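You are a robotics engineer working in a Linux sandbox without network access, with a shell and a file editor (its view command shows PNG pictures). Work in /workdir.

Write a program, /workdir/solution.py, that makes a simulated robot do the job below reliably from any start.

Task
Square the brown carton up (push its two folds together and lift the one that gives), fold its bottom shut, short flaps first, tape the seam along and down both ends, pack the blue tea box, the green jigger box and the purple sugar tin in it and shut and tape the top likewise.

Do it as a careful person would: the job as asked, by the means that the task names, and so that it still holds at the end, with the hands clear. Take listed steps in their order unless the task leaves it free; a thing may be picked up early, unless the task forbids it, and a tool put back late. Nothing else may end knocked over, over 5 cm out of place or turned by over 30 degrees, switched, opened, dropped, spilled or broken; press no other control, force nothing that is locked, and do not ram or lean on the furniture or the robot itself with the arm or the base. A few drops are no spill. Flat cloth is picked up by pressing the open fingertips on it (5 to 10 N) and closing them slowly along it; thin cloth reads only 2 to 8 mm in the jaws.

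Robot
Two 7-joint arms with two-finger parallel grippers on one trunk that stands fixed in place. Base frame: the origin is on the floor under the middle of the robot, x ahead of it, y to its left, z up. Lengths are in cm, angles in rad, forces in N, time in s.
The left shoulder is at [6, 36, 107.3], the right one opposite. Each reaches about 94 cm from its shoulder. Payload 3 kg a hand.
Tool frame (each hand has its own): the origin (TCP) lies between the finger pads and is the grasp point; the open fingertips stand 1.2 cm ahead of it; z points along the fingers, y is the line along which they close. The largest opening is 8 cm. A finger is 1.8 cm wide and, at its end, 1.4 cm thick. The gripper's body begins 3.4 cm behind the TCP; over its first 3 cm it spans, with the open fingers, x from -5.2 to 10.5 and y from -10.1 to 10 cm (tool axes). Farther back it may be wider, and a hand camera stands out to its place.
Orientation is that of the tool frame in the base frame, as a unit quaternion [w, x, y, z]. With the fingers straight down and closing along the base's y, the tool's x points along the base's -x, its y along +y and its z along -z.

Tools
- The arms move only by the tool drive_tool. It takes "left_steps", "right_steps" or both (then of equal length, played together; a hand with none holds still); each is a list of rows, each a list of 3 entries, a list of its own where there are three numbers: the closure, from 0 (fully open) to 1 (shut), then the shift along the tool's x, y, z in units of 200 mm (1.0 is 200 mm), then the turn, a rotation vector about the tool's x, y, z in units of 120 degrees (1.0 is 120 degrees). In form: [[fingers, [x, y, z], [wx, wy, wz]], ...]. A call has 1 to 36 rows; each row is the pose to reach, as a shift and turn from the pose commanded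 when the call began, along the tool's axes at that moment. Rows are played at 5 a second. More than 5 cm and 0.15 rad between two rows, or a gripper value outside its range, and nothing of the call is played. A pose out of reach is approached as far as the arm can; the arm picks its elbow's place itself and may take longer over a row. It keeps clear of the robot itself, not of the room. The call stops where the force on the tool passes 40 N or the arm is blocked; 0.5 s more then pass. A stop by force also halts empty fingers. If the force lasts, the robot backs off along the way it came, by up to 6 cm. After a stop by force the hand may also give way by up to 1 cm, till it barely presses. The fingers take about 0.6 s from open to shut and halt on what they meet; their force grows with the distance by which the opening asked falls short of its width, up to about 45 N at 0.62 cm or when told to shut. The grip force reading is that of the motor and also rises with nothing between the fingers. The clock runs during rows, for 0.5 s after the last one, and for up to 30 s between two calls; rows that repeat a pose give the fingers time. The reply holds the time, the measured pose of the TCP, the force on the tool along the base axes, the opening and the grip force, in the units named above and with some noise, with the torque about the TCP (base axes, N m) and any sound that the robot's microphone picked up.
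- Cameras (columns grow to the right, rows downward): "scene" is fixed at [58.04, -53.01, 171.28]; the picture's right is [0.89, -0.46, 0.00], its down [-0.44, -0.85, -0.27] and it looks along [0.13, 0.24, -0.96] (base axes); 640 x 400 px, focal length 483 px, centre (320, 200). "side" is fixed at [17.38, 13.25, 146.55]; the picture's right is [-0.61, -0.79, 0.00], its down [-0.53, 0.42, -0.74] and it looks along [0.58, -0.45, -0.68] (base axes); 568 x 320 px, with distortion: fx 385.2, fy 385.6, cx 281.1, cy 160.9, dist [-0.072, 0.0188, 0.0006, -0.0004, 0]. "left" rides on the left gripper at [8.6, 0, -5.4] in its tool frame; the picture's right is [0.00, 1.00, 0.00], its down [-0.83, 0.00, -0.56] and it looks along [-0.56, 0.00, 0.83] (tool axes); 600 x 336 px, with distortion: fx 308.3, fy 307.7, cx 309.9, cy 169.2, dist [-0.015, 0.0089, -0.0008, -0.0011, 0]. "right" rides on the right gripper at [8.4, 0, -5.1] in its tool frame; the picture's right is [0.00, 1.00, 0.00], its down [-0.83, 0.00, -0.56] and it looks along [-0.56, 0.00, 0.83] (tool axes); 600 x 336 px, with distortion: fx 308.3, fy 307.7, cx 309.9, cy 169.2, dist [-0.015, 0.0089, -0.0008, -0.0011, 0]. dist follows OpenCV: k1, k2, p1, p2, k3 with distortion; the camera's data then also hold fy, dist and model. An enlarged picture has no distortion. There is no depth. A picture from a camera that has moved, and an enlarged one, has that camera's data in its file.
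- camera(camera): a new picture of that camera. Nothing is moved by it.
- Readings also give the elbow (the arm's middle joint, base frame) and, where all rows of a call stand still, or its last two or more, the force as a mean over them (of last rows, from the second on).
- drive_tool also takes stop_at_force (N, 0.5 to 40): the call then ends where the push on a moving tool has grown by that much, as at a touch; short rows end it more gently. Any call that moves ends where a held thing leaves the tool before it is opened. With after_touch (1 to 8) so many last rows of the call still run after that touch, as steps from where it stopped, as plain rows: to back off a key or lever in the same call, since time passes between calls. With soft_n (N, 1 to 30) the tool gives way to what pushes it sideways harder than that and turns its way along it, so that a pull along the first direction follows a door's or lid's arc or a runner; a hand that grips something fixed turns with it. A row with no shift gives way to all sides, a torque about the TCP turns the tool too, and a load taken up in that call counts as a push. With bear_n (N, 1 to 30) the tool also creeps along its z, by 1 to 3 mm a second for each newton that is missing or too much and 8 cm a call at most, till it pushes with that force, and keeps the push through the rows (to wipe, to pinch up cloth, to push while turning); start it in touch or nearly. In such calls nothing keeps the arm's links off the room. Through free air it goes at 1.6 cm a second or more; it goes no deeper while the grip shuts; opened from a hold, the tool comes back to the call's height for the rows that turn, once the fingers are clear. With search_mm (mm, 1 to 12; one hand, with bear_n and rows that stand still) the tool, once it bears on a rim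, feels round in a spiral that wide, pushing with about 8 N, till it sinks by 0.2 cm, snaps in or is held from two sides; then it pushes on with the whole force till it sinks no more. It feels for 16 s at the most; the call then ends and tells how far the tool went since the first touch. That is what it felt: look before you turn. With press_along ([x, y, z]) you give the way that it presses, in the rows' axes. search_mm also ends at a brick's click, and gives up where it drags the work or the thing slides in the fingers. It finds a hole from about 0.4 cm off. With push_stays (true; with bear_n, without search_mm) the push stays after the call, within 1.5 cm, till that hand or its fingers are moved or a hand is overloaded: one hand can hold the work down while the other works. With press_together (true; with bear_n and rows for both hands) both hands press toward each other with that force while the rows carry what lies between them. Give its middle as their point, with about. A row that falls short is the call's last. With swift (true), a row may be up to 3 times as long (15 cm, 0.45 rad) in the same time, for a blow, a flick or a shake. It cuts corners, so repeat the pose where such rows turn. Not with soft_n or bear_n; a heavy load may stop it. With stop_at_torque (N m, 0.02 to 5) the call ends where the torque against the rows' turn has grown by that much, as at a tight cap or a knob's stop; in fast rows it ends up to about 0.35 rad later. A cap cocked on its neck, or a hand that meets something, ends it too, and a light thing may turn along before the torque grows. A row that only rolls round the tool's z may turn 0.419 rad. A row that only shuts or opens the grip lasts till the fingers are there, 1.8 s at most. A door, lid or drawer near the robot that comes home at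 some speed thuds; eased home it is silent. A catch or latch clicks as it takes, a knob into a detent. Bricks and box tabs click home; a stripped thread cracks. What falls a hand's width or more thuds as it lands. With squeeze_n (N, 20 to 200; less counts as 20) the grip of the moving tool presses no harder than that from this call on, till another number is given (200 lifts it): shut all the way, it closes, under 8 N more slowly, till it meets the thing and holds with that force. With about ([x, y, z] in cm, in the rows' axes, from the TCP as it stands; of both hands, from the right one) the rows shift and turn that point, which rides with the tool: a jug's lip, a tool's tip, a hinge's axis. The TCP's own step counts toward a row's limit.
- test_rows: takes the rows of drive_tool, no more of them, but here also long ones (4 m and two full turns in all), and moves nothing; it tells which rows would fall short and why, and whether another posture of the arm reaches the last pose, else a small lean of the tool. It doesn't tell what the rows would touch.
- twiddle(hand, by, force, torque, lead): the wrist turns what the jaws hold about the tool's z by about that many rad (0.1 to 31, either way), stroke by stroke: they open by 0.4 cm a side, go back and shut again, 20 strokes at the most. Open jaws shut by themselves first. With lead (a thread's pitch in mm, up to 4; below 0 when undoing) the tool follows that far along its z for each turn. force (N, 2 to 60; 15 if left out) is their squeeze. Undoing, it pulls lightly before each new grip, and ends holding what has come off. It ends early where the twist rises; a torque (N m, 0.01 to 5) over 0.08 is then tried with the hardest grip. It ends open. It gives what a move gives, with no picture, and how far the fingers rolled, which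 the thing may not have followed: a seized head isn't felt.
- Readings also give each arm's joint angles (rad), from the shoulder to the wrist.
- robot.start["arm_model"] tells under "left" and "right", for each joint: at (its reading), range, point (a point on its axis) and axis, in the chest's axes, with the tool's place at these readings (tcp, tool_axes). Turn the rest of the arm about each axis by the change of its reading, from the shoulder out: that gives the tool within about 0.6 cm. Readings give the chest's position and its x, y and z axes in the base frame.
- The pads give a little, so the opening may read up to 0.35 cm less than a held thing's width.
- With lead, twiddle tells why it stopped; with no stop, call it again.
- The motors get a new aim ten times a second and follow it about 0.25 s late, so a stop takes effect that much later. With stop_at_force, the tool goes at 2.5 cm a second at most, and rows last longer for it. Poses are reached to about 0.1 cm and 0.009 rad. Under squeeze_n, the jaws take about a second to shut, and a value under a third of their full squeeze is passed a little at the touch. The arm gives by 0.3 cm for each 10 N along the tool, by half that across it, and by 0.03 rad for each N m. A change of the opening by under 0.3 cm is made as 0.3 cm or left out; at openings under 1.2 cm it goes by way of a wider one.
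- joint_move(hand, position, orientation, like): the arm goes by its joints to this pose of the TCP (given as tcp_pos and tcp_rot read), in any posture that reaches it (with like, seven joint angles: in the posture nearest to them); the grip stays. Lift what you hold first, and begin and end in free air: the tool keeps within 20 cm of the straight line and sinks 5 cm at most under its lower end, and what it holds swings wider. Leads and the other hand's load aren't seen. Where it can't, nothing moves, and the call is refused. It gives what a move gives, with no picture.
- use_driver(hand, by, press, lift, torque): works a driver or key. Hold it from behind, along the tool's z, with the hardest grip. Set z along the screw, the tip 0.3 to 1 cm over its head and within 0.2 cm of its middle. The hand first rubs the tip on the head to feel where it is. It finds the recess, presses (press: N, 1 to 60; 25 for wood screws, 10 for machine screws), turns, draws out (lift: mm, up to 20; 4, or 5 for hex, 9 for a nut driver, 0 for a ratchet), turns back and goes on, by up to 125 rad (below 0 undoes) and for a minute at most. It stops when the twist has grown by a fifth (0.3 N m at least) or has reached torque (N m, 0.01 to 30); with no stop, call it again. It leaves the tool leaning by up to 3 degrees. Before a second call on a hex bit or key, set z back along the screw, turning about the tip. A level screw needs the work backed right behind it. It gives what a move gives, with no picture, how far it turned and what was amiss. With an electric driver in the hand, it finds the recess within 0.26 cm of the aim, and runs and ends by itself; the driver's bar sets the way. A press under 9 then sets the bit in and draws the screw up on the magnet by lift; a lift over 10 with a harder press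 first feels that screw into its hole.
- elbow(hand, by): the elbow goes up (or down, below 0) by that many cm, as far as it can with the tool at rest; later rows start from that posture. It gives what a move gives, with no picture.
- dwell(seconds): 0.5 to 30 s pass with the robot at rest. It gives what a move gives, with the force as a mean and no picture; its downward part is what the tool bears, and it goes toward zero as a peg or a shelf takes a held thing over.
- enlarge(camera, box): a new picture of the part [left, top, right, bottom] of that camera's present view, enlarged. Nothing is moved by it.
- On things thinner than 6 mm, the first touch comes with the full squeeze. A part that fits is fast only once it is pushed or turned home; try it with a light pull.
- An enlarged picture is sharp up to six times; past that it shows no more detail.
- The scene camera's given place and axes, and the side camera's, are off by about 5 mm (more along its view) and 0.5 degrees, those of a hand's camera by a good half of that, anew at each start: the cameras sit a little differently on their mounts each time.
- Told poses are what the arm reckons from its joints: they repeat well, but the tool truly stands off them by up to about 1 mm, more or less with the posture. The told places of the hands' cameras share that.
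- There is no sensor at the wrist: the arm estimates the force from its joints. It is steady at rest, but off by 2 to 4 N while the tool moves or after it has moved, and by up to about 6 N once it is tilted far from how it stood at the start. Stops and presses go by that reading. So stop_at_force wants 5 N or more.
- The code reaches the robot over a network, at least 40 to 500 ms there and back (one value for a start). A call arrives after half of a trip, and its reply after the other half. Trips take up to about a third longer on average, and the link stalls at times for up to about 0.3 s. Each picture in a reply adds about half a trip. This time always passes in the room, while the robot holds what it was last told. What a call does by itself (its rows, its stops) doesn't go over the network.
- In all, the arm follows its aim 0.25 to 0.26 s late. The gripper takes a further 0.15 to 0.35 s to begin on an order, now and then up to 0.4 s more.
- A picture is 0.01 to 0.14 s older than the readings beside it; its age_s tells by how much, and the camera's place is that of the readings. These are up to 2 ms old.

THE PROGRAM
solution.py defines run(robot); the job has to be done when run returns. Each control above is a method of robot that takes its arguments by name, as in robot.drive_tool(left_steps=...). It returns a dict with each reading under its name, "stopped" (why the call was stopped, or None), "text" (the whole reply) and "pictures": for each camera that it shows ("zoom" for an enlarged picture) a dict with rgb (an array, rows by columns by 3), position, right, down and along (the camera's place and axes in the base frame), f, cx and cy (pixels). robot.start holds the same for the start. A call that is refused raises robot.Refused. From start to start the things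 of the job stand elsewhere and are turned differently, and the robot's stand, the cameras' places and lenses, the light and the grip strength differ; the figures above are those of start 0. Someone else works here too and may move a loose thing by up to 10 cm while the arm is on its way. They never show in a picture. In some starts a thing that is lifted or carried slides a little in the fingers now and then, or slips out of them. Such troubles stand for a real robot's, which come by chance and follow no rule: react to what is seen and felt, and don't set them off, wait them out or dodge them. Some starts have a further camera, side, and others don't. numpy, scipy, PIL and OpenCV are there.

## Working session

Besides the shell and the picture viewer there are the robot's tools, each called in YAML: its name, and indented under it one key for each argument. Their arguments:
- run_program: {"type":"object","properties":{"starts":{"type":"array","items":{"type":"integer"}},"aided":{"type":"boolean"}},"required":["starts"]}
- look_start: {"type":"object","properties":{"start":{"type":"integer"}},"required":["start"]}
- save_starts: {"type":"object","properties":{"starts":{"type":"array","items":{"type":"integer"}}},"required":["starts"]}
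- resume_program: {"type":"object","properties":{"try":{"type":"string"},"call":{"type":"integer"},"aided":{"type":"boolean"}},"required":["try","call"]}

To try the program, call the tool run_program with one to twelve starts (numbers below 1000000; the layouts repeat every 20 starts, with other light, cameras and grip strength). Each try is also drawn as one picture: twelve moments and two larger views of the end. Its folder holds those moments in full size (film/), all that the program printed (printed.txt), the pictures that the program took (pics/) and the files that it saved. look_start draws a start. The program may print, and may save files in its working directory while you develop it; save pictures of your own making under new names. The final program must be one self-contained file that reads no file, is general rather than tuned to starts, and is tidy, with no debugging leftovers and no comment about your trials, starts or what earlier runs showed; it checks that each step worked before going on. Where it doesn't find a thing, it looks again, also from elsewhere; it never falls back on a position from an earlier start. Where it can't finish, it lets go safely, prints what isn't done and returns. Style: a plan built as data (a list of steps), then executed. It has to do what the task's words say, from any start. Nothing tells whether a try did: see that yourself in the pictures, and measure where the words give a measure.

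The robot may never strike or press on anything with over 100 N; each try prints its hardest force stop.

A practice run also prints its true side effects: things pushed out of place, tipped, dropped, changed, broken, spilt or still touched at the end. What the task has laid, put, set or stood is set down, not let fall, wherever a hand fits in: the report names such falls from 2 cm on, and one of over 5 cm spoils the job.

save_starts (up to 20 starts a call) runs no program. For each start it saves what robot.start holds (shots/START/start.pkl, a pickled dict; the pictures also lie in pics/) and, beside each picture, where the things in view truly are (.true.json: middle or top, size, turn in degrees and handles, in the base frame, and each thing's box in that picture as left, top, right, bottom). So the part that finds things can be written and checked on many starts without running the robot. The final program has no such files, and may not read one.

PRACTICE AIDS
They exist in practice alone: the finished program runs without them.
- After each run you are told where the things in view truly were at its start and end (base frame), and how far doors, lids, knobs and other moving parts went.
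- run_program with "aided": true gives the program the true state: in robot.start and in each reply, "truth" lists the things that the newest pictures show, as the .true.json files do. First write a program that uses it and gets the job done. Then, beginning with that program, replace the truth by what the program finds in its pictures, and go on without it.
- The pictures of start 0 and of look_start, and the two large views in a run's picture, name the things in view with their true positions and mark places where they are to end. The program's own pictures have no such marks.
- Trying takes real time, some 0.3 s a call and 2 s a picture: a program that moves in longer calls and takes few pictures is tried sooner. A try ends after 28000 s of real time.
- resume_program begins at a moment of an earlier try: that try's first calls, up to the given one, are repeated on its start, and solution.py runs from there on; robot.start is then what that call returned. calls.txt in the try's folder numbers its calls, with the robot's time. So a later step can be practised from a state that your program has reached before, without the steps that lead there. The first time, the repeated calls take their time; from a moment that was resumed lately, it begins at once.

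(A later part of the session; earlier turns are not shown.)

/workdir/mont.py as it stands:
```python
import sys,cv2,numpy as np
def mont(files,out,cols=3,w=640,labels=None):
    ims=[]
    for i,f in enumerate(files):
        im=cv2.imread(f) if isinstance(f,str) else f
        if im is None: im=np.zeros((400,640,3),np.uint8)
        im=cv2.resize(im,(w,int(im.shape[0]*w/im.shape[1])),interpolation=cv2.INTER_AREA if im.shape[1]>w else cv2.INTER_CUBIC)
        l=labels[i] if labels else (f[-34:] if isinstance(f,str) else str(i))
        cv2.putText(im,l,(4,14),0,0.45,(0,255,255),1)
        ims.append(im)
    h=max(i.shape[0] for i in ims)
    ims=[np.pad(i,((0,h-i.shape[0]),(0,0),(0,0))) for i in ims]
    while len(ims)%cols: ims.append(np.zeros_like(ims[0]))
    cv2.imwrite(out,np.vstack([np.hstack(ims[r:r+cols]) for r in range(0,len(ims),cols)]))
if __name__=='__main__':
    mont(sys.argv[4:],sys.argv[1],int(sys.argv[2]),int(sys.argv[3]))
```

```bash
cd /workdir; cat prog/c_sight.py; cat prog/c_aided.py; cat prog/z_dev.py
```

```text
# ---------------------------------------------------------------- shapes, each a list of convex solids

def block(place, xs, ys, zs):
    return np.array([place.at(*corner) for corner in itertools.product(xs, ys, zs)])


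def drum(place, x, y, radius, zs):
    return np.array([place.at(x + radius * cosd(a), y + radius * sind(a), z) for a in range(0, 360, 20) for z in zs])


def item_shape(name, place):
    length, width, height = SIZES[name]
    if name == TIN:
        return [drum(place, 0, 0, width / 2 - 0.2, (0, height))]
    return [block(place, (-length / 2, length / 2), (-width / 2, width / 2), (0, height))]


def gun_shape(place):
    """The teal parts: the handle and the face of the roll's hub."""
    return [block(place, (-15.3, -2.3), (-2.8, -0.7), (1.2, 4.6)), drum(place, 3.55, 1.05, 3.7, (5.8,))]


def lying_shape(place, opened):
    """The carton on a long wall, its other walls opened by this angle."""
    x, z = SHORT_PANEL * cosd(opened), SHORT_PANEL * sind(opened)
    ends = LONG_PANEL / 2 + 0.25
    return [np.array([place.at(side * ends + up * x, y, 0.1 + up * (z + 0.4))
                      for side in (-1, 1) for up in (0, 1) for y in (-11.6, 11.6)])]


def standing_shape(place, top, short, long):
    """The carton on end, its upper flaps at these angles."""
    solids = [block(place, (-HALF_LENGTH, HALF_LENGTH), (-HALF_WIDTH, HALF_WIDTH), (0, top - 0.4))]
    for pair, angle, half in (('short', short, HALF_WIDTH - 0.7), ('long', long, HALF_LENGTH - 0.6)):
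        flaps = Flaps(place, top, pair)
        for side in (-1, 1):
            hinge, along, _ = flaps.axes(side, angle)
            solids.append(np.array([hinge + along * r + np.cross(flaps.across, Z) * s
                                    for r in (0, flaps.length) for s in (-half, half)]))
    return solids


def robot_shape(rig, camera):
    """Generous hulls of what may stand between this camera and the table."""
    ball = np.array([unit(d) for d in itertools.product((-1, 0, 1), repeat=3) if any(d)])
    solids = []
    for hand in HANDS:
        p, R = rig.pose(hand)
        half = rig.width(hand) / 2
        parts = [[(x, side * (half + out), z) for x in (-1.3, 1.3) for out, z in ((-0.3, 1.5), (1.8, 1.5), (-0.3, -1.2), (1, -3.4), (4.5, -3.4))]
                 for side in (-1, 1)]
        if hand != camera:
            parts += [list(itertools.product((-4.5, 4.5), (-11.5, 11.5), (-11.5, -2.8))),
                      list(itertools.product((-7.5, 11.5), (-3.2, 3.2), (-10, -2.8)))]
            joints = rig.arm[hand].forward(rig.joints(hand))[2]
            chain = [(joints[1], 10), (joints[3], 11), (joints[5], 12), (p - R[:, 2] * 24, 7.5), (p - R[:, 2] * 14, 7)]
            solids += [np.vstack([a + ball * ra, b + ball * rb]) for (a, ra), (b, rb) in zip(chain, chain[1:])]
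        solids += [p + np.array(part) @ R.T for part in parts]
    return solids


# ---------------------------------------------------------------- seeing

# Colours as directions from white in the plane of log(red / green) and log(blue / green):
# from and to which angle, and how far from white.
BROWN, TEAL, ORANGE = 'brown', 'teal', 'orange'
HUES = {BLUE: (84, 135, 0.22, 9), TIN: (42, 82, 0.25, 9), GREEN: (189, 245, 0.13, 9), TEAL: (155, 191, 0.22, 9),
        BROWN: (285, 320, 0.2, 0.62), ORANGE: (278, 312, 0.62, 9)}


class Picture:
    """One picture, freed of lens distortion and colour cast, with the part that the robot hides."""

    def __init__(self, data, covers, white):
        self.position = np.array(data['position'], float)
        self.axes = np.array([data['right'], data['down'], data['along']], float)
        self.focal, self.centre = vec(data['f'], data.get('fy', data['f'])), vec(data['cx'], data['cy']) - 0.5
        rgb = np.asarray(data['rgb'], np.float32)
        if data.get('dist') is not None:
            lens = np.array([[self.focal[0], 0, self.centre[0]], [0, self.focal[1], self.centre[1]], [0, 0, 1]])
            rgb = cv2.undistort(rgb, lens, np.asarray(data['dist'], float))
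        self.size = rgb.shape[:2]
        self.free = ~self.draw(covers)
        rgb = cv2.GaussianBlur(rgb, (0, 0), 1.0)
        logs = np.log(rgb + 6)
        self.light, tint = logs[..., 1], logs[..., ::2] - logs[..., 1:2]
        pale = self.free & (np.abs(tint - white).max(axis=2) < 0.2) & (rgb.max(axis=2) < 248)
        pale &= self.on_table() & (self.light > np.percentile(self.light, 90) - 0.6)
        self.white = np.median(tint[pale], axis=0) if pale.mean() > 0.03 else white
        self.bright = np.percentile(self.light, 90)
        tint = (tint - self.white) * (rgb.min(axis=2, keepdims=True) < 235)
        self.hue, self.chroma = np.degrees(np.arctan2(tint[..., 1], tint[..., 0])) % 360, np.linalg.norm(tint, axis=2)

    def project(self, points):
        seen = (points - self.position) @ self.axes.T
        return seen[..., :2] / np.maximum(seen[..., 2:], 1e-3) * self.focal + self.centre

    def draw(self, solids):
        """Which pixels these solids cover."""
        mask = np.zeros(self.size, np.uint8)
        for points in solids:
            depth = (points - self.position) @ self.axes[2] - 1.0
            ahead = depth > 0
            if not ahead.all():
                share = depth[ahead, None] / (depth[ahead, None] - depth[~ahead])
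                cuts = points[ahead, None] + share[..., None] * (points[~ahead] - points[ahead, None])
                points = np.vstack([points[ahead], cuts.reshape(-1, 3)])
            if len(points) > 2:
                cv2.fillConvexPoly(mask, cv2.convexHull(np.round(self.project(points) * 16).astype(np.int32)), 1, shift=4)
        return mask.view(bool)

    def on_table(self, edge=50):
        return self.draw([block(Place(0, 0, 0), (edge + 0.7, 93), (-80, 19), (0,))])

    def grey(self):
        """The white table, in light or shade, and the wall."""
        return self.free & (self.chroma < 0.14) & (self.light > self.bright - 1.4)

    def colour(self, name):
        first, last, low, high = HUES[name]
        return self.free & (self.hue > first) & (self.hue < last) & (self.chroma > low) & (self.chroma < high)

    def sample(self, image, points):
        """The image's values at a grid of points; 0 outside the picture."""
        where = np.clip(self.project(points), -9, 9999).astype(np.float32)
        return cv2.remap(image.astype(np.float32), where, None, cv2.INTER_LINEAR)


def ground(xs, ys, height):
    return np.stack(np.meshgrid(xs, ys, [TABLE + height], indexing='ij'), axis=-1)[:, :, 0]


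class Evidence:
    """For each pixel of some pictures, whether it speaks for a thing (1), against it (-1) or says nothing (0)."""

    def __init__(self, pictures, votes):
        self.pictures = pictures
        self.votes = [cv2.GaussianBlur(votes(picture).astype(np.float32), (0, 0), 1.0) for picture in pictures]

    def score(self, solids):
        return sum(float(votes[picture.draw(solids)].sum()) for picture, votes in zip(self.pictures, self.votes))

    def agreement(self, solids):
        """How well the shape fits, from -1 to 1, and the most of it that any one picture tells about."""
        masks = [picture.draw(solids) for picture in self.pictures]
        told = [np.abs(votes[mask]).sum() for mask, votes in zip(masks, self.votes)]
        whole = [sum(cv2.contourArea(cv2.convexHull(picture.project(s).astype(np.float32))) for s in solids[:2])
                 for picture in self.pictures]
        return self.score(solids) / max(1, sum(told)), max(a / max(1, b) for a, b in zip(told, whole))

    def fit(self, shape, starts, step=1.0, turn=4.0):
        """The place near the best of the starts at which the shape fits best."""
        best, place = max(((self.score(shape(start)), start) for start in starts), key=lambda pair: pair[0])
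        while step > 0.04:
            moves = [(step, 0, 0), (-step, 0, 0), (0, step, 0), (0, -step, 0)]
            moves += [(0, y * step / 2, s * turn) for s in (-1, 1) for y in (0, -1, 1)] if turn else []
            score, moved = max(((self.score(shape(p)), p) for p in (place.shifted(*move) for move in moves)), key=lambda pair: pair[0])
            if score > best:
                best, place = score, moved
            else:
                step, turn = step / 2, turn / 2
        return place

    def patch(self, inner, outer, height):
        """The spot on the table with most of the colour within the inner radius and least out to the outer one."""
        xs, ys = np.arange(44, 100, 0.5), np.arange(-85, 46, 0.5)
        seen = np.max([picture.sample(votes > 0.3, ground(xs, ys, height)) for picture, votes in zip(self.pictures, self.votes)], axis=0)
        radius = np.hypot(*np.mgrid[-2 * outer:2 * outer + 1, -2 * outer:2 * outer + 1]) / 2
        weights = np.where(radius < inner, 1 - 0.3 * radius / inner, -1.0 * (radius <= outer))
        fits = cv2.filter2D(seen, -1, weights, borderType=cv2.BORDER_CONSTANT)
        i, j = np.unravel_index((fits - 1e6 * (ys > 36)).argmax(), fits.shape)
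        return xs[i], ys[j]


class Sight:
    """Finds the things. A finder takes pictures and gives a place, or None if they don't show the thing well enough."""

    LOOKOUTS = (('left', vec(56, 8, 106)), ('right', vec(58, -30, 106)), ('right', vec(58, -60, 108)),
                ('left', vec(70, 5, 108)), ('left', vec(60, 25, 106)), ('right', vec(72, -35, 108)))

    def __init__(self, rig):
        self.rig = rig
        self.white = {camera: np.zeros(2) for camera in ('scene', 'side', *HANDS)}
        self.edge = 50.0

    def look(self, *cameras):
        pictures = []
        for camera in [c for c in cameras or self.white if c in self.white]:
            try:
                data = self.rig.robot.camera(camera=camera)['pictures'][camera]
            except self.rig.robot.Refused:
                del self.white[camera]
                continue
            pictures.append(Picture(data, robot_shape(self.rig, camera), self.white[camera]))
            self.white[camera] = pictures[-1].white
        return pictures

    def search(self, finder, what, pictures=None):
        """Looks with all cameras, then with the hands at rest, then from other places."""
        found = finder(pictures or self.look())
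        for hand, p in ((None, None), *self.LOOKOUTS):
            if found is not None:
                return found
            self.rig.rest([h for h in HANDS if h != hand])
            if hand:
                self.rig.rise([hand], 27)
                self.rig.travel({hand: (p, upright(180))})
            found = finder(self.look())
        need(found is not None, 'the %s is not to be seen' % what)
        return found

    def table_edge(self, pictures):
        """The x at which the white table begins."""
        xs, ys = np.arange(44, 70, 0.25), np.arange(-70, 18.0)
        points = ground(xs, ys, 0)
        free = sum(picture.sample(picture.free, points).sum(axis=1) for picture in pictures)
        white = sum(picture.sample(picture.grey() & (picture.light > picture.bright - 0.7), points).sum(axis=1) for picture in pictures)
        share = white / np.maximum(free, 1)
        rise = [share[i:i + 8].mean() - share[i - 8:i].mean() for i in range(8, len(xs) - 8)]
        return float(xs[8 + np.argmax(rise)]) if max(rise) > 0.25 else None

    def item(self, name, pictures, seen=0.35):
        evidence = Evidence(pictures, lambda picture: picture.colour(name) * 1.5 - picture.free * 0.5)
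        x, y = evidence.patch(*((3.5, 7) if name == TIN else (5.5, 8)), 3)
        starts = [Place(x + dx, y + dy, yaw) for yaw in range(0, 1 if name == TIN else 180, 15) for dx in (-1, 0, 1) for dy in (-1, 0, 1)]
        place = evidence.fit(lambda p: item_shape(name, p), starts, turn=0 if name == TIN else 8)
        fits, told = evidence.agreement(item_shape(name, place))
        DEBUG.append((name, fits, told))
        return place if fits > 0.4 and told > seen else None

    def gun(self, pictures, near=None):
        evidence = Evidence(pictures, lambda picture: picture.colour(TEAL) * 2.0 - picture.free)
        x, y = evidence.patch(4, 6, 5.8)
        starts = [Place(x, y, yaw).shifted(-3.55, -1.05) for yaw in range(0, 360, 6)]
        place = evidence.fit(gun_shape, starts + ([near] if near else []))
        parts = [evidence.agreement([solid]) for solid in gun_shape(place)]
        DEBUG.append(('gun', parts))
        return place if all(fits > 0.5 and told > 0.2 for fits, told in parts) else None

    def board(self, pictures, colours):
        def votes(picture):
            return np.any([picture.colour(c) for c in colours], axis=0) * picture.on_table(self.edge) * 1.0 - picture.grey()
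        return Evidence(pictures, votes)

    def flat(self, pictures, near=None):
        """The flat carton. The slits between its upper flaps tell at which end the fold gives."""
        evidence = self.board(pictures, [BROWN])
        x, y = evidence.patch(14, 14, 0.5)
        starts = [Place(x + dx, y + dy, yaw) for yaw in range(-180, 0, 15) for dx in (-3, 0, 3) for dy in (-3, 0, 3)]
        starts += [near.shifted(SHORT_PANEL / 2)] if near else []
        middle = evidence.fit(lambda p: lying_shape(p.shifted(-SHORT_PANEL / 2), 2), starts, step=2)
        fits, told = evidence.agreement(lying_shape(middle.shifted(-SHORT_PANEL / 2), 2))
        slits = self.slit(pictures, middle) - self.slit(pictures, middle.shifted(turn=180))
        DEBUG.append(('flat', fits, told, slits))
        if abs(slits) < 0.1 and near:
            slits = near.ex @ middle.ex
        if fits < 0.9 or told < 0.3 or abs(slits) < 0.1:
            return None
        return middle.shifted(turn=0 if slits > 0 else 180).shifted(-SHORT_PANEL / 2)

    def slit(self, pictures, middle):
        """How dark the slits are where they would be."""
        x, depths = (SHORT_PANEL - LONG_PANEL) / 2, [0.0]
        for picture, side in itertools.product(pictures, (-1, 1)):
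            points = np.array([[middle.at(x + dx, side * y, 0.9) for y in np.arange(6, 10.5, 0.3)] for dx in np.arange(-2.4, 2.5, 0.15)])
            if picture.sample(picture.free, points).min() > 0.9:
                profile = np.median(picture.sample(picture.light, points), axis=1)
                depths.append(max(min(profile[i - 6], profile[i + 6]) - profile[i] for i in range(8, 25)))
        return max(depths)

    def carton(self, pictures, shape, near):
        """The opened carton, which should have this shape."""
        evidence = self.board(pictures, [BROWN, ORANGE])
        place = evidence.fit(shape, [near])
        if evidence.agreement(shape(place))[0] < 0.97 or not place.near(near, 1.5, 6):
            starts = [near.shifted(x, y, turn) for x in range(-9, 10, 3) for y in range(-9, 10, 3) for turn in (-24, 0, 24)]
            place = evidence.fit(shape, starts + [place], step=2, turn=8)
        fits, told = evidence.agreement(shape(place))
        DEBUG.append(('carton', fits, told))
        return place if fits > 0.9 and told > 0.15 else None


DEBUG = []


class Sight:
    def __init__(self, rig):
        self.rig = rig
    def truth(self, *cams):
        T = {}
        for cam in cams:
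            try: T.update({t['name']: t for t in self.rig.robot.camera(camera=cam)['truth']})
            except self.rig.robot.Refused: pass
        return T
    def find(self, name, cams=('scene', 'left', 'right', 'side')):
        for cam in cams:
            T = self.truth(cam)
            if name in T: return T
        raise Trouble('no ' + name)
    def item(self, name, near=None, hand=None):
        t = self.find(name, ((hand,) if hand else ()) + ('scene', 'left', 'right', 'side'))[name]
        yaw = 0 if name == TIN else t['yaw'] if near is None else near.yaw + wrap(t['yaw'] - near.yaw, 180)
        return Place(*t['centre'][:2], near.yaw if name == TIN and near else yaw)
    def gun(self, near=None):
        if near is None: self.rig.travel({'right': (vec(58, -60, 108), upright(180))})
        self.truth('right')
        return Place(*GUN)
    def table_edge(self): return EDGE
    def flat(self, near=None):
        t = self.find('brown carton')['brown carton']
        p = Place(*t['centre'][:2], t['yaw']); print('   flat', p, 'expected', near)
        return p
    def tube(self, near): return self.flat(near)
    def standing(self, near, top, **k):
        T = self.truth('scene')
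        if 'brown carton' not in T: T.update(self.truth('right', 'left', 'side'))
        t = T['brown carton']; p = Place(*t['centre'][:2], t['yaw']); p = p.shifted(0, 6.67 if t['centre'][2] > 83 else -6.67)
        p = Place(*p.c[:2], near.yaw + wrap(p.yaw - near.yaw, 180))
        print('   carton', p, 'expected', near, 'tilt', t['tilt'], ' '.join('%s=%.0f' % (''.join(w[0] for w in n[13:].split()), t['now']) for n, t in sorted(T.items()) if 'now' in t))
        return p


class Counted:
    def __init__(self, robot, n):
        self.robot, self.n, self.start, self.Refused = robot, n, robot.start, robot.Refused
    def __getattr__(self, name):
        def call(**kw):
            self.n += 1
            r = getattr(self.robot, name)(**kw)
            if name in ('drive_tool', 'joint_move'):
                with open('log.txt', 'a') as f:
                    import sys, json
                    fr, where = sys._getframe(1), []
                    while fr: where.append(fr.f_code.co_name); fr = fr.f_back
                    f.write(json.dumps({'n': self.n, 'where': [w for w in where[::-1] if w not in ('run', '<module>', 'play') and w[0] != '_' and w != 'run_path'], 'hands': [h for h in HANDS if h + '_steps' in kw or kw.get('hand') == h], 'heard': r.get('heard'), 'stopped': r['stopped'], 'clock': r.get('clock'),
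                                        **{k: v for k, v in r.items() if k.startswith(HANDS)}}) + '\n')
            if name == 'drive_tool' and VERBOSE:
                print('     #%d' % self.n, *['%s %s F%s w%.1f' % (h[0], np.round(r[h + '_tcp_pos'], 1).tolist(), r[h + '_force'], r[h + '_width']) for h in HANDS if h + '_steps' in kw], r.get('heard') or '', (r['stopped'] or '')[:60])
            return r
        return call


def view_pose(target, az, el, dist):
    R = upright(az + 180, el - 56)
    return target - (heading(az) * cosd(el) - Z * sind(el)) * dist - R @ vec(8.5, 0, -5.2), R


def inspect(job):
    rig, c = job.rig, job.carton
    rig.rest()
    for h, t, az, el, d in (('left', c.at(-9.85, 0, job.top - 4), c.yaw - 15, 33, 25), ('right', c.at(9.85, 0, job.top - 4), c.yaw + 125, 48, 25)):
        try:
            p, R = view_pose(t, az, el, d)
            rig.travel({h: rig.above(h, p, R, job.top + 12)}, 0); rig.go(h, p, R)
            im = rig.robot.enlarge(camera=h, box=[160, 60, 460, 280])['pictures']['zoom']['rgb']
            cv2.imwrite('end_%s_%d.png' % (h, job.top), im[..., ::-1])
            rig.rest()
        except Trouble as e: print('inspect', e)


def run(robot):
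    import json, traceback
    robot = Counted(robot, STATE['call'] if STATE else 0)
    job = Job(robot)
    P = lambda p: p and [*p.c[:2], p.yaw]
    if STATE:
        job.items = {n: Place(*p) for n, p in STATE['items'].items()}
        job.carton, job.gun, job.top = STATE['carton'] and Place(*STATE['carton']), STATE['gun'] and Place(*STATE['gun']), STATE['top']
        job.rig.closure = STATE['closure']; job.rig.aim = {h: (np.array(p), np.array(R)) for h, (p, R) in STATE['aim'].items()}
        job.bench = Bench(STATE.get('edge', EDGE))
        for k, v in STATE.get('more', {}).items(): setattr(job, k, v)
    for k, (words, action, *args) in enumerate(PLAN):
        if k < FIRST: continue
        with open('states.txt', 'a') as f:
            f.write(json.dumps({'step': k, 'call': robot.n, 'items': {n: P(p) for n, p in job.items.items()}, 'carton': P(job.carton), 'gun': P(job.gun), 'top': job.top, 'edge': job.bench.edge if job.bench else None,
                                'closure': job.rig.closure, 'aim': {h: [p.tolist(), R.tolist()] for h, (p, R) in job.rig.aim.items()}}) + '\n')
        if k > LAST: break
        print('%d %s (call %d, t=%.0f)' % (k, words, robot.n, job.rig.reply.get('clock', 0)))
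        try:
            action(job, *args)
        except Exception as e:
            print('FAILED', k, repr(e), [(f.name, f.lineno) for f in traceback.extract_tb(e.__traceback__)][1:])
            print(job.rig.reply.get('text', '')[:1200])
            break
    if INSPECT and job.top: inspect(job)
    for cam in ('scene', 'side'):
        try: robot.camera(camera=cam)
        except robot.Refused: pass
```

```bash
cd /workdir; sed -n 298,330p prog/d_job.py; cat dry.py; cat st1.py; cat st.py; cat log.py
```

```text
            self.lay_out()
            flat = self.carton
            rig.rise(HANDS, 14)
            rig.travel({h: self.fold_pose(SIDE[h], 2, -1.3, 13) for h in HANDS}, 0.35)
            rig.both(self.fold_pose, [(2, -1.3, 5)])
            self.carton = self.sight.flat(flat)
            if self.carton.near(flat, 1.5, 4):
                break
        rig.both(self.fold_pose, [(2, -1.3, 2), (2, -1.3, 1.5)], step=1.0)
        free = rig.forces()
        rig.both(self.fold_pose, [(2, -1.3)], step=0.25)
        need(all(rig.push(h, -Z, free) < 8 for h in HANDS), 'a hand came down on the carton')
        press = 1.0
        for _ in range(4):
            rig.both(self.fold_pose, [(2, press)], step=0.25)
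            lack = 33 - self.squeeze(free)
            if abs(lack) < 1.5:
                break
            press += min(0.6, 0.038 * lack)
        rig.both(self.fold_pose, [(a, np.interp(a, (6, 15, 30), (press, 0.9, 0.3))) for a in (*range(3, 13), *range(14, 31, 2))])
        if self.squeeze(free) > 18:
            rig.both(self.fold_pose, [(a, 0.3) for a in range(28, 1, -2)] + [(2, -1.3)])
            raise Trouble('the fold did not give')
        rig.both(self.fold_pose, [(a, np.interp(a, (30, 45), (0.3, 0))) for a in (*range(33, 133, 3), 134, 136)])
        rig.wait(12)
        rig.both(self.fold_pose, (132, 128, 124, 120))
        rig.both(self.fold_pose, [(120 - 24 * k, 0, 0, np.interp(k, (0, 0.5, 1), (31, 40, 35)), 47.7 - 41.7 * k)
                                  for k in np.linspace(0.1, 1, 10)])
        rig.play({h: [(rig.aim[h][0] + SIDE[h] * self.carton.ex * (3 - SIDE[h]),)] for h in HANDS}, step=0.4)
        rig.play({h: [(rig.aim[h][0] * (1, 1, 0) + SIDE[h] * self.carton.ex * 3 + Z * (TABLE + 25),)] for h in HANDS})
        self.carton = self.sight.tube(self.carton)

    # ---- the squared carton
"""kinematic dry run: python3 dry.py starts..."""
import sys, pickle, copy, time
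import lay
G = {}
for n in ('a_geom', 'b_rig', 'd_job'): exec(compile(open('/workdir/prog/%s.py' % n).read(), n, 'exec'), G)
globals().update({k: v for k, v in G.items() if not k.startswith('__')})
SOFT = ('fingers', 'press on', 'between', 'tape', 'does not go')
def soft_need(c, msg):
    if not c and not any(w in msg for w in SOFT): raise Trouble(msg)
G['need'] = soft_need
BOXES = [((-3.2, 3.2), (-10, 10), (-9.5, -3.4)), ((6.7, 10.5), (-2.1, 2.1), (-7.5, -3.4)), ((-6.5, -3.2), (-2.1, 2.1), (-9, -4.5)), ((-4.5, 4.5), (-4.5, 4.5), (-25, -9.5))]
PTS = np.array([(x, y, z) for bx, by, bz in BOXES for x in np.linspace(*bx, 3) for y in np.linspace(*by, 5) for z in np.linspace(*bz, 4)])
def boxdist(P):
    return min(np.linalg.norm(np.maximum(np.abs(P - np.mean(b, 1)) - np.diff(b, axis=1)[:, 0] / 2, 0), axis=1).min() for b in BOXES)
class Fake:
    class Refused(Exception): pass
    def __init__(s, k):
        s.start = pickle.load(open('/workdir/shots/%d/start.pkl' % k, 'rb')); s.r = dict(s.start); s.r['stopped'] = None
        chest = np.array(s.start['chest position']); s.arm = {h: Arm(s.start['arm_model'][h], chest) for h in HANDS}
        s.q = {h: np.array(s.start[h + '_joint angles']) for h in HANDS}; s.cmd = {}
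        for h in HANDS:
            w, x, y, z = s.start[h + '_tcp_rot']; s.cmd[h] = (np.array(s.start[h + '_tcp_pos']), Rotation.from_quat([x, y, z, w]).as_matrix())
        s.reset(); s.calls = s.rows = 0
    def reset(s): s.worst = (0,); s.gap = (99,); s.wr = (99,); s.low = (99,); s.margin = (9,); s.spare = (99,)
    def dwell(s, seconds): return s.r
    def elbow(s, hand, by):
        A = s.arm[hand]; q = s.q[hand]; p, R = s.cmd[hand]; z0 = A.forward(q)[2][3][2]; s.calls += 1
        for _ in range(80):
            now, _, P, ax = A.forward(q); n = np.linalg.svd(np.vstack([np.cross(ax, now - P).T / 30, ax.T]))[2][-1]
            c = [A.solve(p, R, q + d * .04 * n, .03) for d in (1, -1)]; c = [(A.forward(k)[2][3][2] * np.sign(by), k) for k, m in c if m < .1]
            if not c: break
            z, k = max(c, key=lambda a: a[0])
            if z < P[3][2] * np.sign(by) + .005 or abs(P[3][2] - z0) > abs(by): break
            q = k
        s.q[hand] = q; s.r[hand + '_joint angles'] = q.tolist(); s.r[hand + '_elbow'] = A.forward(q)[2][3].tolist(); return s.r
    def drive_tool(s, **kw):
        s.calls += 1; base = dict(s.cmd); hs = [h for h in HANDS if h + '_steps' in kw]
        line = [f.f_lineno for f in frames() if f.f_code.co_filename == 'd_job']
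        for i in range(len(kw[hs[0] + '_steps'])):
            s.rows += 1
            for h in hs:
                g, d, w = kw[h + '_steps'][i]; p0, R0 = base[h]
                p, R = p0 + R0 @ np.array(d) * 20, R0 @ spin(np.array(w) * math.radians(120)); s.cmd[h] = (p, R); A = s.arm[h]
                s.q[h], m = A.solve(p, R, s.q[h], .03)
                if 'rows' in sys.argv: print('       ', h, np.round(p, 1), np.round(s.q[h], 2), round(m, 1), line)
                s.worst = max(s.worst, (round(float(m), 2), h, line, np.round(s.q[h], 2).tolist())); s.spare = min(s.spare, (round(float(A.spare(p, R)), 1), h, line))
                mg = np.minimum(s.q[h] - A.low, A.high - s.q[h]); s.margin = min(s.margin, (round(float(mg.min()), 2), h, 'q%d' % (mg.argmin() + 1), line))
                s.low = min(s.low, (round(float((p + PTS @ R.T)[:, 2].min()) - 74, 1), h, line))
                x, y, z, w = Rotation.from_matrix(R).as_quat()
                s.r.update({h + '_tcp_pos': p.tolist(), h + '_tcp_rot': [w, x, y, z], h + '_joint angles': s.q[h].tolist(), h + '_width': 8 * (1 - g), h + '_elbow': A.forward(s.q[h])[2][3].tolist()})
            (pl, Rl), (pr, Rr) = s.cmd['left'], s.cmd['right']
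            s.wr = min(s.wr, (round(float(np.linalg.norm(pl - 21 * Rl[:, 2] - pr + 21 * Rr[:, 2])), 1), line))
            if np.linalg.norm(pl - pr) < 45: s.gap = min(s.gap, (round(float(boxdist((pl + PTS @ Rl.T - pr) @ Rr)), 1), line))
        return s.r
def frames():
    f = sys._getframe()
    while f: yield f; f = f.f_back
class FakeSight:
    def __init__(s, rig): pass
    def item(s, name, near=None, hand=None):
        if near: return near
        t = T[name]; return Place(*t['centre'][:2], 0 if name == TIN else t['yaw'])
    def gun(s, near=None): return near or Place(*T.get('teal tape gun', {'centre': [80, -62]})['centre'][:2], 10)
    def flat(s, near=None): return near or Place(*T['brown carton']['centre'][:2], T['brown carton']['yaw'])
    def table_edge(s): return float(opt.get('edge', EDGE.get(k, 52)))
    def tube(s, near): return near
    def standing(s, near, *a, **k): return near
EDGE = {15: 62.5, 2: 58, 6: 57.5, 13: 57.5, 16: 57}
G['Sight'] = FakeSight; Job.check_hold = lambda s: None
Job.squeeze = lambda s, free: 33 if s.rig.aim['right'][0][2] < 76 else 0
Rig.bear = lambda s, hands, *a, **k: dict.fromkeys(hands, 0.)
take0, set0 = Job.take, Job.set_down
def take(s, name, *a, **k):
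    g = take0(s, name, *a, **k); print('     take', name, s.items[name], g.hand, 'turn', g.turn, 'skew', g.skew, 'pitch', g.pitch, 'roll', g.roll, 'back', g.back, end=' '); return g
def set_down(s, place): print('->', place); set0(s, place)
Job.take, Job.set_down = take, set_down
opt = dict(a.split('=') for a in sys.argv[1:] if '=' in a)
if 'top' in opt:
    init0 = Bench.__init__
    def init(s, edge):
        init0(s, edge); v = [float(a) for a in opt['top'].split(',')]; s.packing = Place(s.packing.c[0], v[1] if len(v) > 1 else s.packing.c[1], v[0])
    Bench.__init__ = init
for k in [int(a) for a in sys.argv[1:] if a.isdigit()]:
    T = lay.truth(k); r = Fake(k); job = Job(r); print('START', k)
    for i, (words, action, *args) in enumerate(PLAN[:int(opt.get('last', 99)) + 1]):
        r.reset(); t = time.time()
        if i == 2 and 'skip' in opt: pass
        try: action(job, *args)
        except Trouble as e: print('  TROUBLE', i, words, e); break
        if 'v' in sys.argv or r.worst[0] > .15 or r.gap[0] < 3 or r.low[0] < 1:
            print('  %d %s: miss' % (i, words), r.worst if r.worst[0] > .15 else '-', 'gap', r.gap, 'wrists', r.wr, 'low', r.low, 'margin', r.margin, 'spare', r.spare, '%.0fs' % (time.time() - t))
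    print('  calls', r.calls, 'rows', r.rows)
from st import *
ks=[int(a) for a in sys.argv[1:] if a.isdigit()]; cams=[a for a in sys.argv[1:] if not a.isdigit()]
for k in ks:
    r=Still(k); S=Sight(Rig(r)); T={}
    for j in (k%20,k%20+20): T.update(lay.truth(j))
    t=time.time(); P=S.look(*cams); e=S.table_edge(P); S.edge=e or 50; out='%2d e=%s'%(k,e)
    def err(p,n,per):
        d=DEBUG.pop()[1:]; info=' '.join('%.2f'%v for v in np.ravel(d))
        if p is None: return ' | %s NONE (%s)'%(n[0],info)
        if n not in T: return ' | %s %.1f,%.1f,%.0f (%s)'%(n[0],*p.c[:2],p.yaw,info)
        return ' | %s %.1f %+.0f (%s)'%(n[0],np.linalg.norm(p.c[:2]-T[n]['centre'][:2]),wrap(p.yaw-T[n]['yaw'],per),info)
    for n in SIZES: out+=err(S.item(n,P),n,180 if n!=TIN else 1e-3)
    out+=err(S.flat(P),'brown carton',360)+err(S.gun(P),'teal tape gun',360)
    print(out,'%.1fs'%(time.time()-t))
"""offline tests of the perception"""
import sys, pickle, time, lay, types
G={}
for n in ('a_geom','b_rig','c_sight','d_job'): exec(compile(open('/workdir/prog/%s.py'%n).read(),n,'exec'),G)
globals().update({k:v for k,v in G.items() if not k.startswith('__')})
from mont import mont
class Still:
    class Refused(Exception): pass
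    def __init__(s,k): s.start=pickle.load(open('/workdir/shots/%d/start.pkl'%k,'rb'))
    def camera(s,camera):
        if camera not in s.start['pictures']: raise s.Refused()
        return dict(s.start,pictures={camera:s.start['pictures'][camera]})
COL={BLUE:(255,0,0),TIN:(200,0,200),GREEN:(0,200,0),TEAL:(255,255,0),BROWN:(0,90,160),ORANGE:(0,200,255)}
def paint(P,rgb):
    im=cv2.cvtColor(cv2.cvtColor(rgb,cv2.COLOR_RGB2GRAY),cv2.COLOR_GRAY2BGR)
    for n,c in COL.items(): im[P.colour(n)]=c
    im[~P.free]=(rgb[...,::-1][~P.free]*np.array([.6,.6,1])).astype(np.uint8)
    return im
if __name__=='__main__':
    ims=[];L=[]
    for a in sys.argv[1:]:
        k,cam=a.split(':'); r=Still(int(k)); rig=Rig(r); d=r.start['pictures'][cam]
        P=Picture(d,robot_shape(rig,cam),np.zeros(2)); ims.append(paint(P,d['rgb'])); L.append(a+str(np.round(P.white,2)))
    mont(ims,'v/m.png',4,480,L)
"""log.py RUN from to [q]"""
import sys, json, glob, numpy as np
d = glob.glob('/workdir/runs/%s*' % sys.argv[1])[0]
for j in map(json.loads, open(d + '/log.txt')):
    if int(sys.argv[2]) <= j['n'] <= int(sys.argv[3]):
        hs = [h for h in j['hands'] if h in sys.argv or not ('left' in sys.argv or 'right' in sys.argv)]
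        if hs: print(j['n'], '/'.join(j['where'][-3:]), *['| %s %s ' % (h[0], ' '.join('%.1f' % v for v in j[h + '_tcp_pos'])) + ('q ' + ' '.join('%.2f' % v for v in j[h + '_joint angles']) if 'q' in sys.argv else 'F %s w%.2f' % (' '.join('%.0f' % v for v in j[h + '_force']), j[h + '_width'])) for h in hs], j['heard'] or '', (j['stopped'] or '')[:50])
```

```bash
cd /workdir; cat tools.py lay.py mont.py ends.py; ls runs | tail -15; ls runs/057*; ls shots/4 shots/4/pics; nproc; free -g
```

```text
import sys,json,glob,os
exec(open('/workdir/src/base0.py').read()); exec(open('/workdir/src/kin0.py').read())
from mont import mont
def load(name):
    name=name[:-4] if name.endswith('.png') else name
    c={k:(np.array(v) if isinstance(v,list) else v) for k,v in json.load(open(name+'.json')).items()}
    c['rgb']=cv2.imread(name+'.png')[...,::-1].copy(); return c
def ortho(c,o,u,v,ur,vr,s=30,grid=2,gain=1.0):
    U,V=np.meshgrid(np.arange(ur[0],ur[1],1/s),np.arange(vr[1],vr[0],-1/s))
    P=o+U.reshape(-1,1)*u+V.reshape(-1,1)*v
    uv=project(c,P).reshape(*U.shape,2).astype(np.float32)
    im=cv2.remap(c['rgb'],uv[...,0]-.5,uv[...,1]-.5,cv2.INTER_CUBIC)[...,::-1]
    im=np.clip(im*float(gain),0,255).astype(np.uint8).copy(); ov=im.copy()
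    if grid:
        for a in np.arange(math.ceil(ur[0]/grid)*grid,ur[1],grid):
            x=int(round((a-ur[0])*s)); cv2.line(ov,(x,0),(x,9999),(255,255,0),1); cv2.putText(im,'%g'%a,(x+1,im.shape[0]-3),0,.4,(0,0,255));cv2.putText(ov,'%g'%a,(x+1,im.shape[0]-3),0,.4,(0,0,255))
        for a in np.arange(math.ceil(vr[0]/grid)*grid,vr[1],grid):
            y=int(round((vr[1]-a)*s)); cv2.line(ov,(0,y),(9999,y),(255,255,0),1); cv2.putText(im,'%g'%a,(1,y-2),0,.4,(0,0,255));cv2.putText(ov,'%g'%a,(1,y-2),0,.4,(0,0,255))
    return cv2.addWeighted(im,.7,ov,.3,0)
def lastrun(k=0): return sorted(glob.glob('/workdir/runs/*'),key=lambda d:int(os.path.basename(d).split('_')[0]))[-1-k]
import pickle
S0=pickle.load(open('/workdir/shots/4/start.pkl','rb'))
ARM={h:Arm(S0['arm_model'][h],np.array(S0['chest position'])) for h in HANDS}
def follow(h,poses,q=None,show=True):
    A=ARM[h]; q=A.q0.copy() if q is None else q; p0,R0,_,_=A.fk(q)
    for p1,R1 in poses:
        w=rv(R0.T@R1); k=max(1,math.ceil(np.linalg.norm(p1-p0)/4),math.ceil(np.linalg.norm(w)/.13)); worst=0; mm=9
        for j in range(1,k+1):
            q,e=A.ik(p0+(p1-p0)*j/k,R0@Rot.from_rotvec(w*j/k).as_matrix(),q,n=20,centre=.05); worst=max(worst,e); mm=min(mm,np.minimum(q-A.lo,A.hi-q).min())
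        if show: print(np.round(p1,1),'err %.2f margin %.2f'%(worst,mm),np.round(q,2),'wrist',np.round(A.fk(q)[2][4],0))
        p0,R0=p1,R1
    return q
from tools import *
def truth(k):
    T={}
    for f in sorted(glob.glob('/workdir/shots/%d/pics/*.true.json'%k)):
        j=json.load(open(f)); j=j if isinstance(j,list) else j.get('things',j)
        for t in j: T[t['name']]=t
    if 'brown carton' not in T:
        for n,xo in (('brown carton back wall',13),('brown carton left wall',-3),('brown carton right wall',16)):
            if n in T:
                a=np.array(T[n]['axis']); ex=np.array([-a[1],a[0],0]); ex=ex*np.sign(ex@(np.array(T[n]['pivot'])-T[n]['centre']))*(-1 if 'right' in n else 1)
                T['brown carton']={'centre':np.round(np.array(T[n]['centre'])-xo*ex,1).tolist(),'yaw':math.degrees(math.atan2(ex[1],ex[0]))}; break
    return T
if __name__=='__main__':
    S=6; tiles=[]
    for k in range(20):
        T=truth(k); im=np.full((110*S//2,70*S//2*1+60,3),255,np.uint8)
        P=lambda p:(int((p[0]-40)*3),int((35-p[1])*3))
        def rect(c,yaw,xr,yr,col):
            R=rot(Z,yaw)[:2,:2]; cv2.polylines(im,[np.array([P(np.array(c[:2])+R@np.array(q)) for q in ((xr[0],yr[0]),(xr[1],yr[0]),(xr[1],yr[1]),(xr[0],yr[1]))])],True,col,1)
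        c=T.get('brown carton',{'centre':[0,0],'yaw':0}); rect(c['centre'],c['yaw'],(-9.5,22.5),(-11.6,11.6),(0,80,160)); rect(c['centre'],c['yaw'],(20,22.5),(-11.6,-9),(0,0,255))
        s='%2d carton %s %4d'%(k,c['centre'][:2],c['yaw'])
        for n,col,sz in (('blue tea box',(255,0,0),(4.75,2.5)),('green jigger box',(0,160,0),(4.5,2.2)),('purple sugar tin',(160,0,160),(2.8,2.8)),('teal tape gun',(160,160,0),(15,6)),('leaflet',(0,0,0),None)):
            t=[v for m,v in T.items() if n in m]
            if not t: continue
            t=t[0]
            if sz is None: sz=np.array(t['size'][:2])/2
            rect(t['centre'],t['yaw'],(-sz[0],sz[0]),(-sz[1],sz[1]),col); s+=' | %s %s %d'%(n[0],t['centre'][:2],t['yaw'])
        for h,y in (('l',36),('r',-36)): cv2.circle(im,P((6,y)),78*3,(200,200,200))
        cv2.putText(im,str(k),(3,14),0,.5,0); im[:,-1]=0; im[-1]=0; tiles.append(im); print(s)
    cv2.imwrite('v/m.png',np.vstack([np.hstack(tiles[i:i+7]+[tiles[0]*0]*(7-len(tiles[i:i+7]))) for i in range(0,20,7)]))
import sys,cv2,numpy as np
def mont(files,out,cols=3,w=640,labels=None):
    ims=[]
    for i,f in enumerate(files):
        im=cv2.imread(f) if isinstance(f,str) else f
        if im is None: im=np.zeros((400,640,3),np.uint8)
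        im=cv2.resize(im,(w,int(im.shape[0]*w/im.shape[1])),interpolation=cv2.INTER_AREA if im.shape[1]>w else cv2.INTER_CUBIC)
        l=labels[i] if labels else (f[-34:] if isinstance(f,str) else str(i))
        cv2.putText(im,l,(4,14),0,0.45,(0,255,255),1)
        ims.append(im)
    h=max(i.shape[0] for i in ims)
    ims=[np.pad(i,((0,h-i.shape[0]),(0,0),(0,0))) for i in ims]
    while len(ims)%cols: ims.append(np.zeros_like(ims[0]))
    cv2.imwrite(out,np.vstack([np.hstack(ims[r:r+cols]) for r in range(0,len(ims),cols)]))
if __name__=='__main__':
    mont(sys.argv[4:],sys.argv[1],int(sys.argv[2]),int(sys.argv[3]))
"""ends.py RUN x y yaw : the two end walls seen square on"""
from tools import *
def ends(run,x,y,yaw,top=10.5):
    fs=sorted(glob.glob('/workdir/runs/%s*/pics/*zoom*.png'%run))[-2:]
    ex=np.array([math.cos(math.radians(yaw)),math.sin(math.radians(yaw)),0]); ey=np.cross(Z,ex); c=np.array([x,y,74.])
    return [ortho(load(f),c+s*9.85*ex,s*ey,Z,(-8,8),(-1,top+1.5),s=26,grid=1,gain=2.2 if s<0 else 1.5) for f,s in zip(fs,(-1,1))]
if __name__=='__main__':
    a=sys.argv[1:]; ims=[]
    for i in range(0,len(a),4): ims+=ends(a[i],*map(float,a[i+1:i+4]))
    cv2.imwrite('v/m.png',np.hstack(ims))
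045_start7
046_start7
047_start7
048_start7
049_start7
050_start7
051_start7
052_start7
054_start7
055_start7
056_start7
057_start7
058_start7
059_start7
060_start7
calls.txt
film
film.png
log.txt
pics
printed.txt
solution.py
states.txt
shots/4:
pics
start.pkl

shots/4/pics:
000_left.json
000_left.png
000_left.true.json
000_right.json
000_right.png
000_right.true.json
000_scene.json
000_scene.png
000_scene.true.json
000_side.json
000_side.png
000_side.true.json
2
               total        used        free      shared  buff/cache   available
Mem:               3           0           3           0           0           3
Swap:              0           0           0
```

```bash
cd /workdir; python3 st.py 4:scene 4:side 4:left 4:right 5:scene 5:left 5:right 15:scene 15:left 15:right 19:scene 19:left; python3 st1.py 4 5 15 19
```

```text
 4 e=52.75 | b 0.2 +3 (0.89 0.86) | g 0.4 +1 (0.85 0.81) | p NONE (0.00 0.00) | b 0.1 +0 (0.94 0.98 1.23) | t 0.2 +2 (0.76 0.93 0.77 0.92) 0.6s
 5 e=52.75 | b 0.4 -0 (0.86 0.86) | g 0.4 +3 (0.75 0.78) | p NONE (-1.00 0.53) | b 0.3 -0 (0.93 0.99 1.62) | t 0.1 -0 (0.55 0.96 0.53 0.97) 0.6s
15 e=62.5 | b 0.2 +3 (0.70 0.80) | g 0.1 -5 (0.60 0.70) | p NONE (-1.00 0.55) | b 0.4 -0 (0.94 0.89 0.44) | t 85.2,-59.9,10 (0.63 0.87 0.55 0.96) 0.6s
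19 e=52.25 | b 0.2 +1 (0.84 0.86) | g 0.3 +3 (0.81 0.85) | p NONE (-1.00 0.54) | b 0.3 -0 (0.93 0.96 0.69) | t 1.0 -1 (0.67 0.89 0.71 0.95) 0.6s
```

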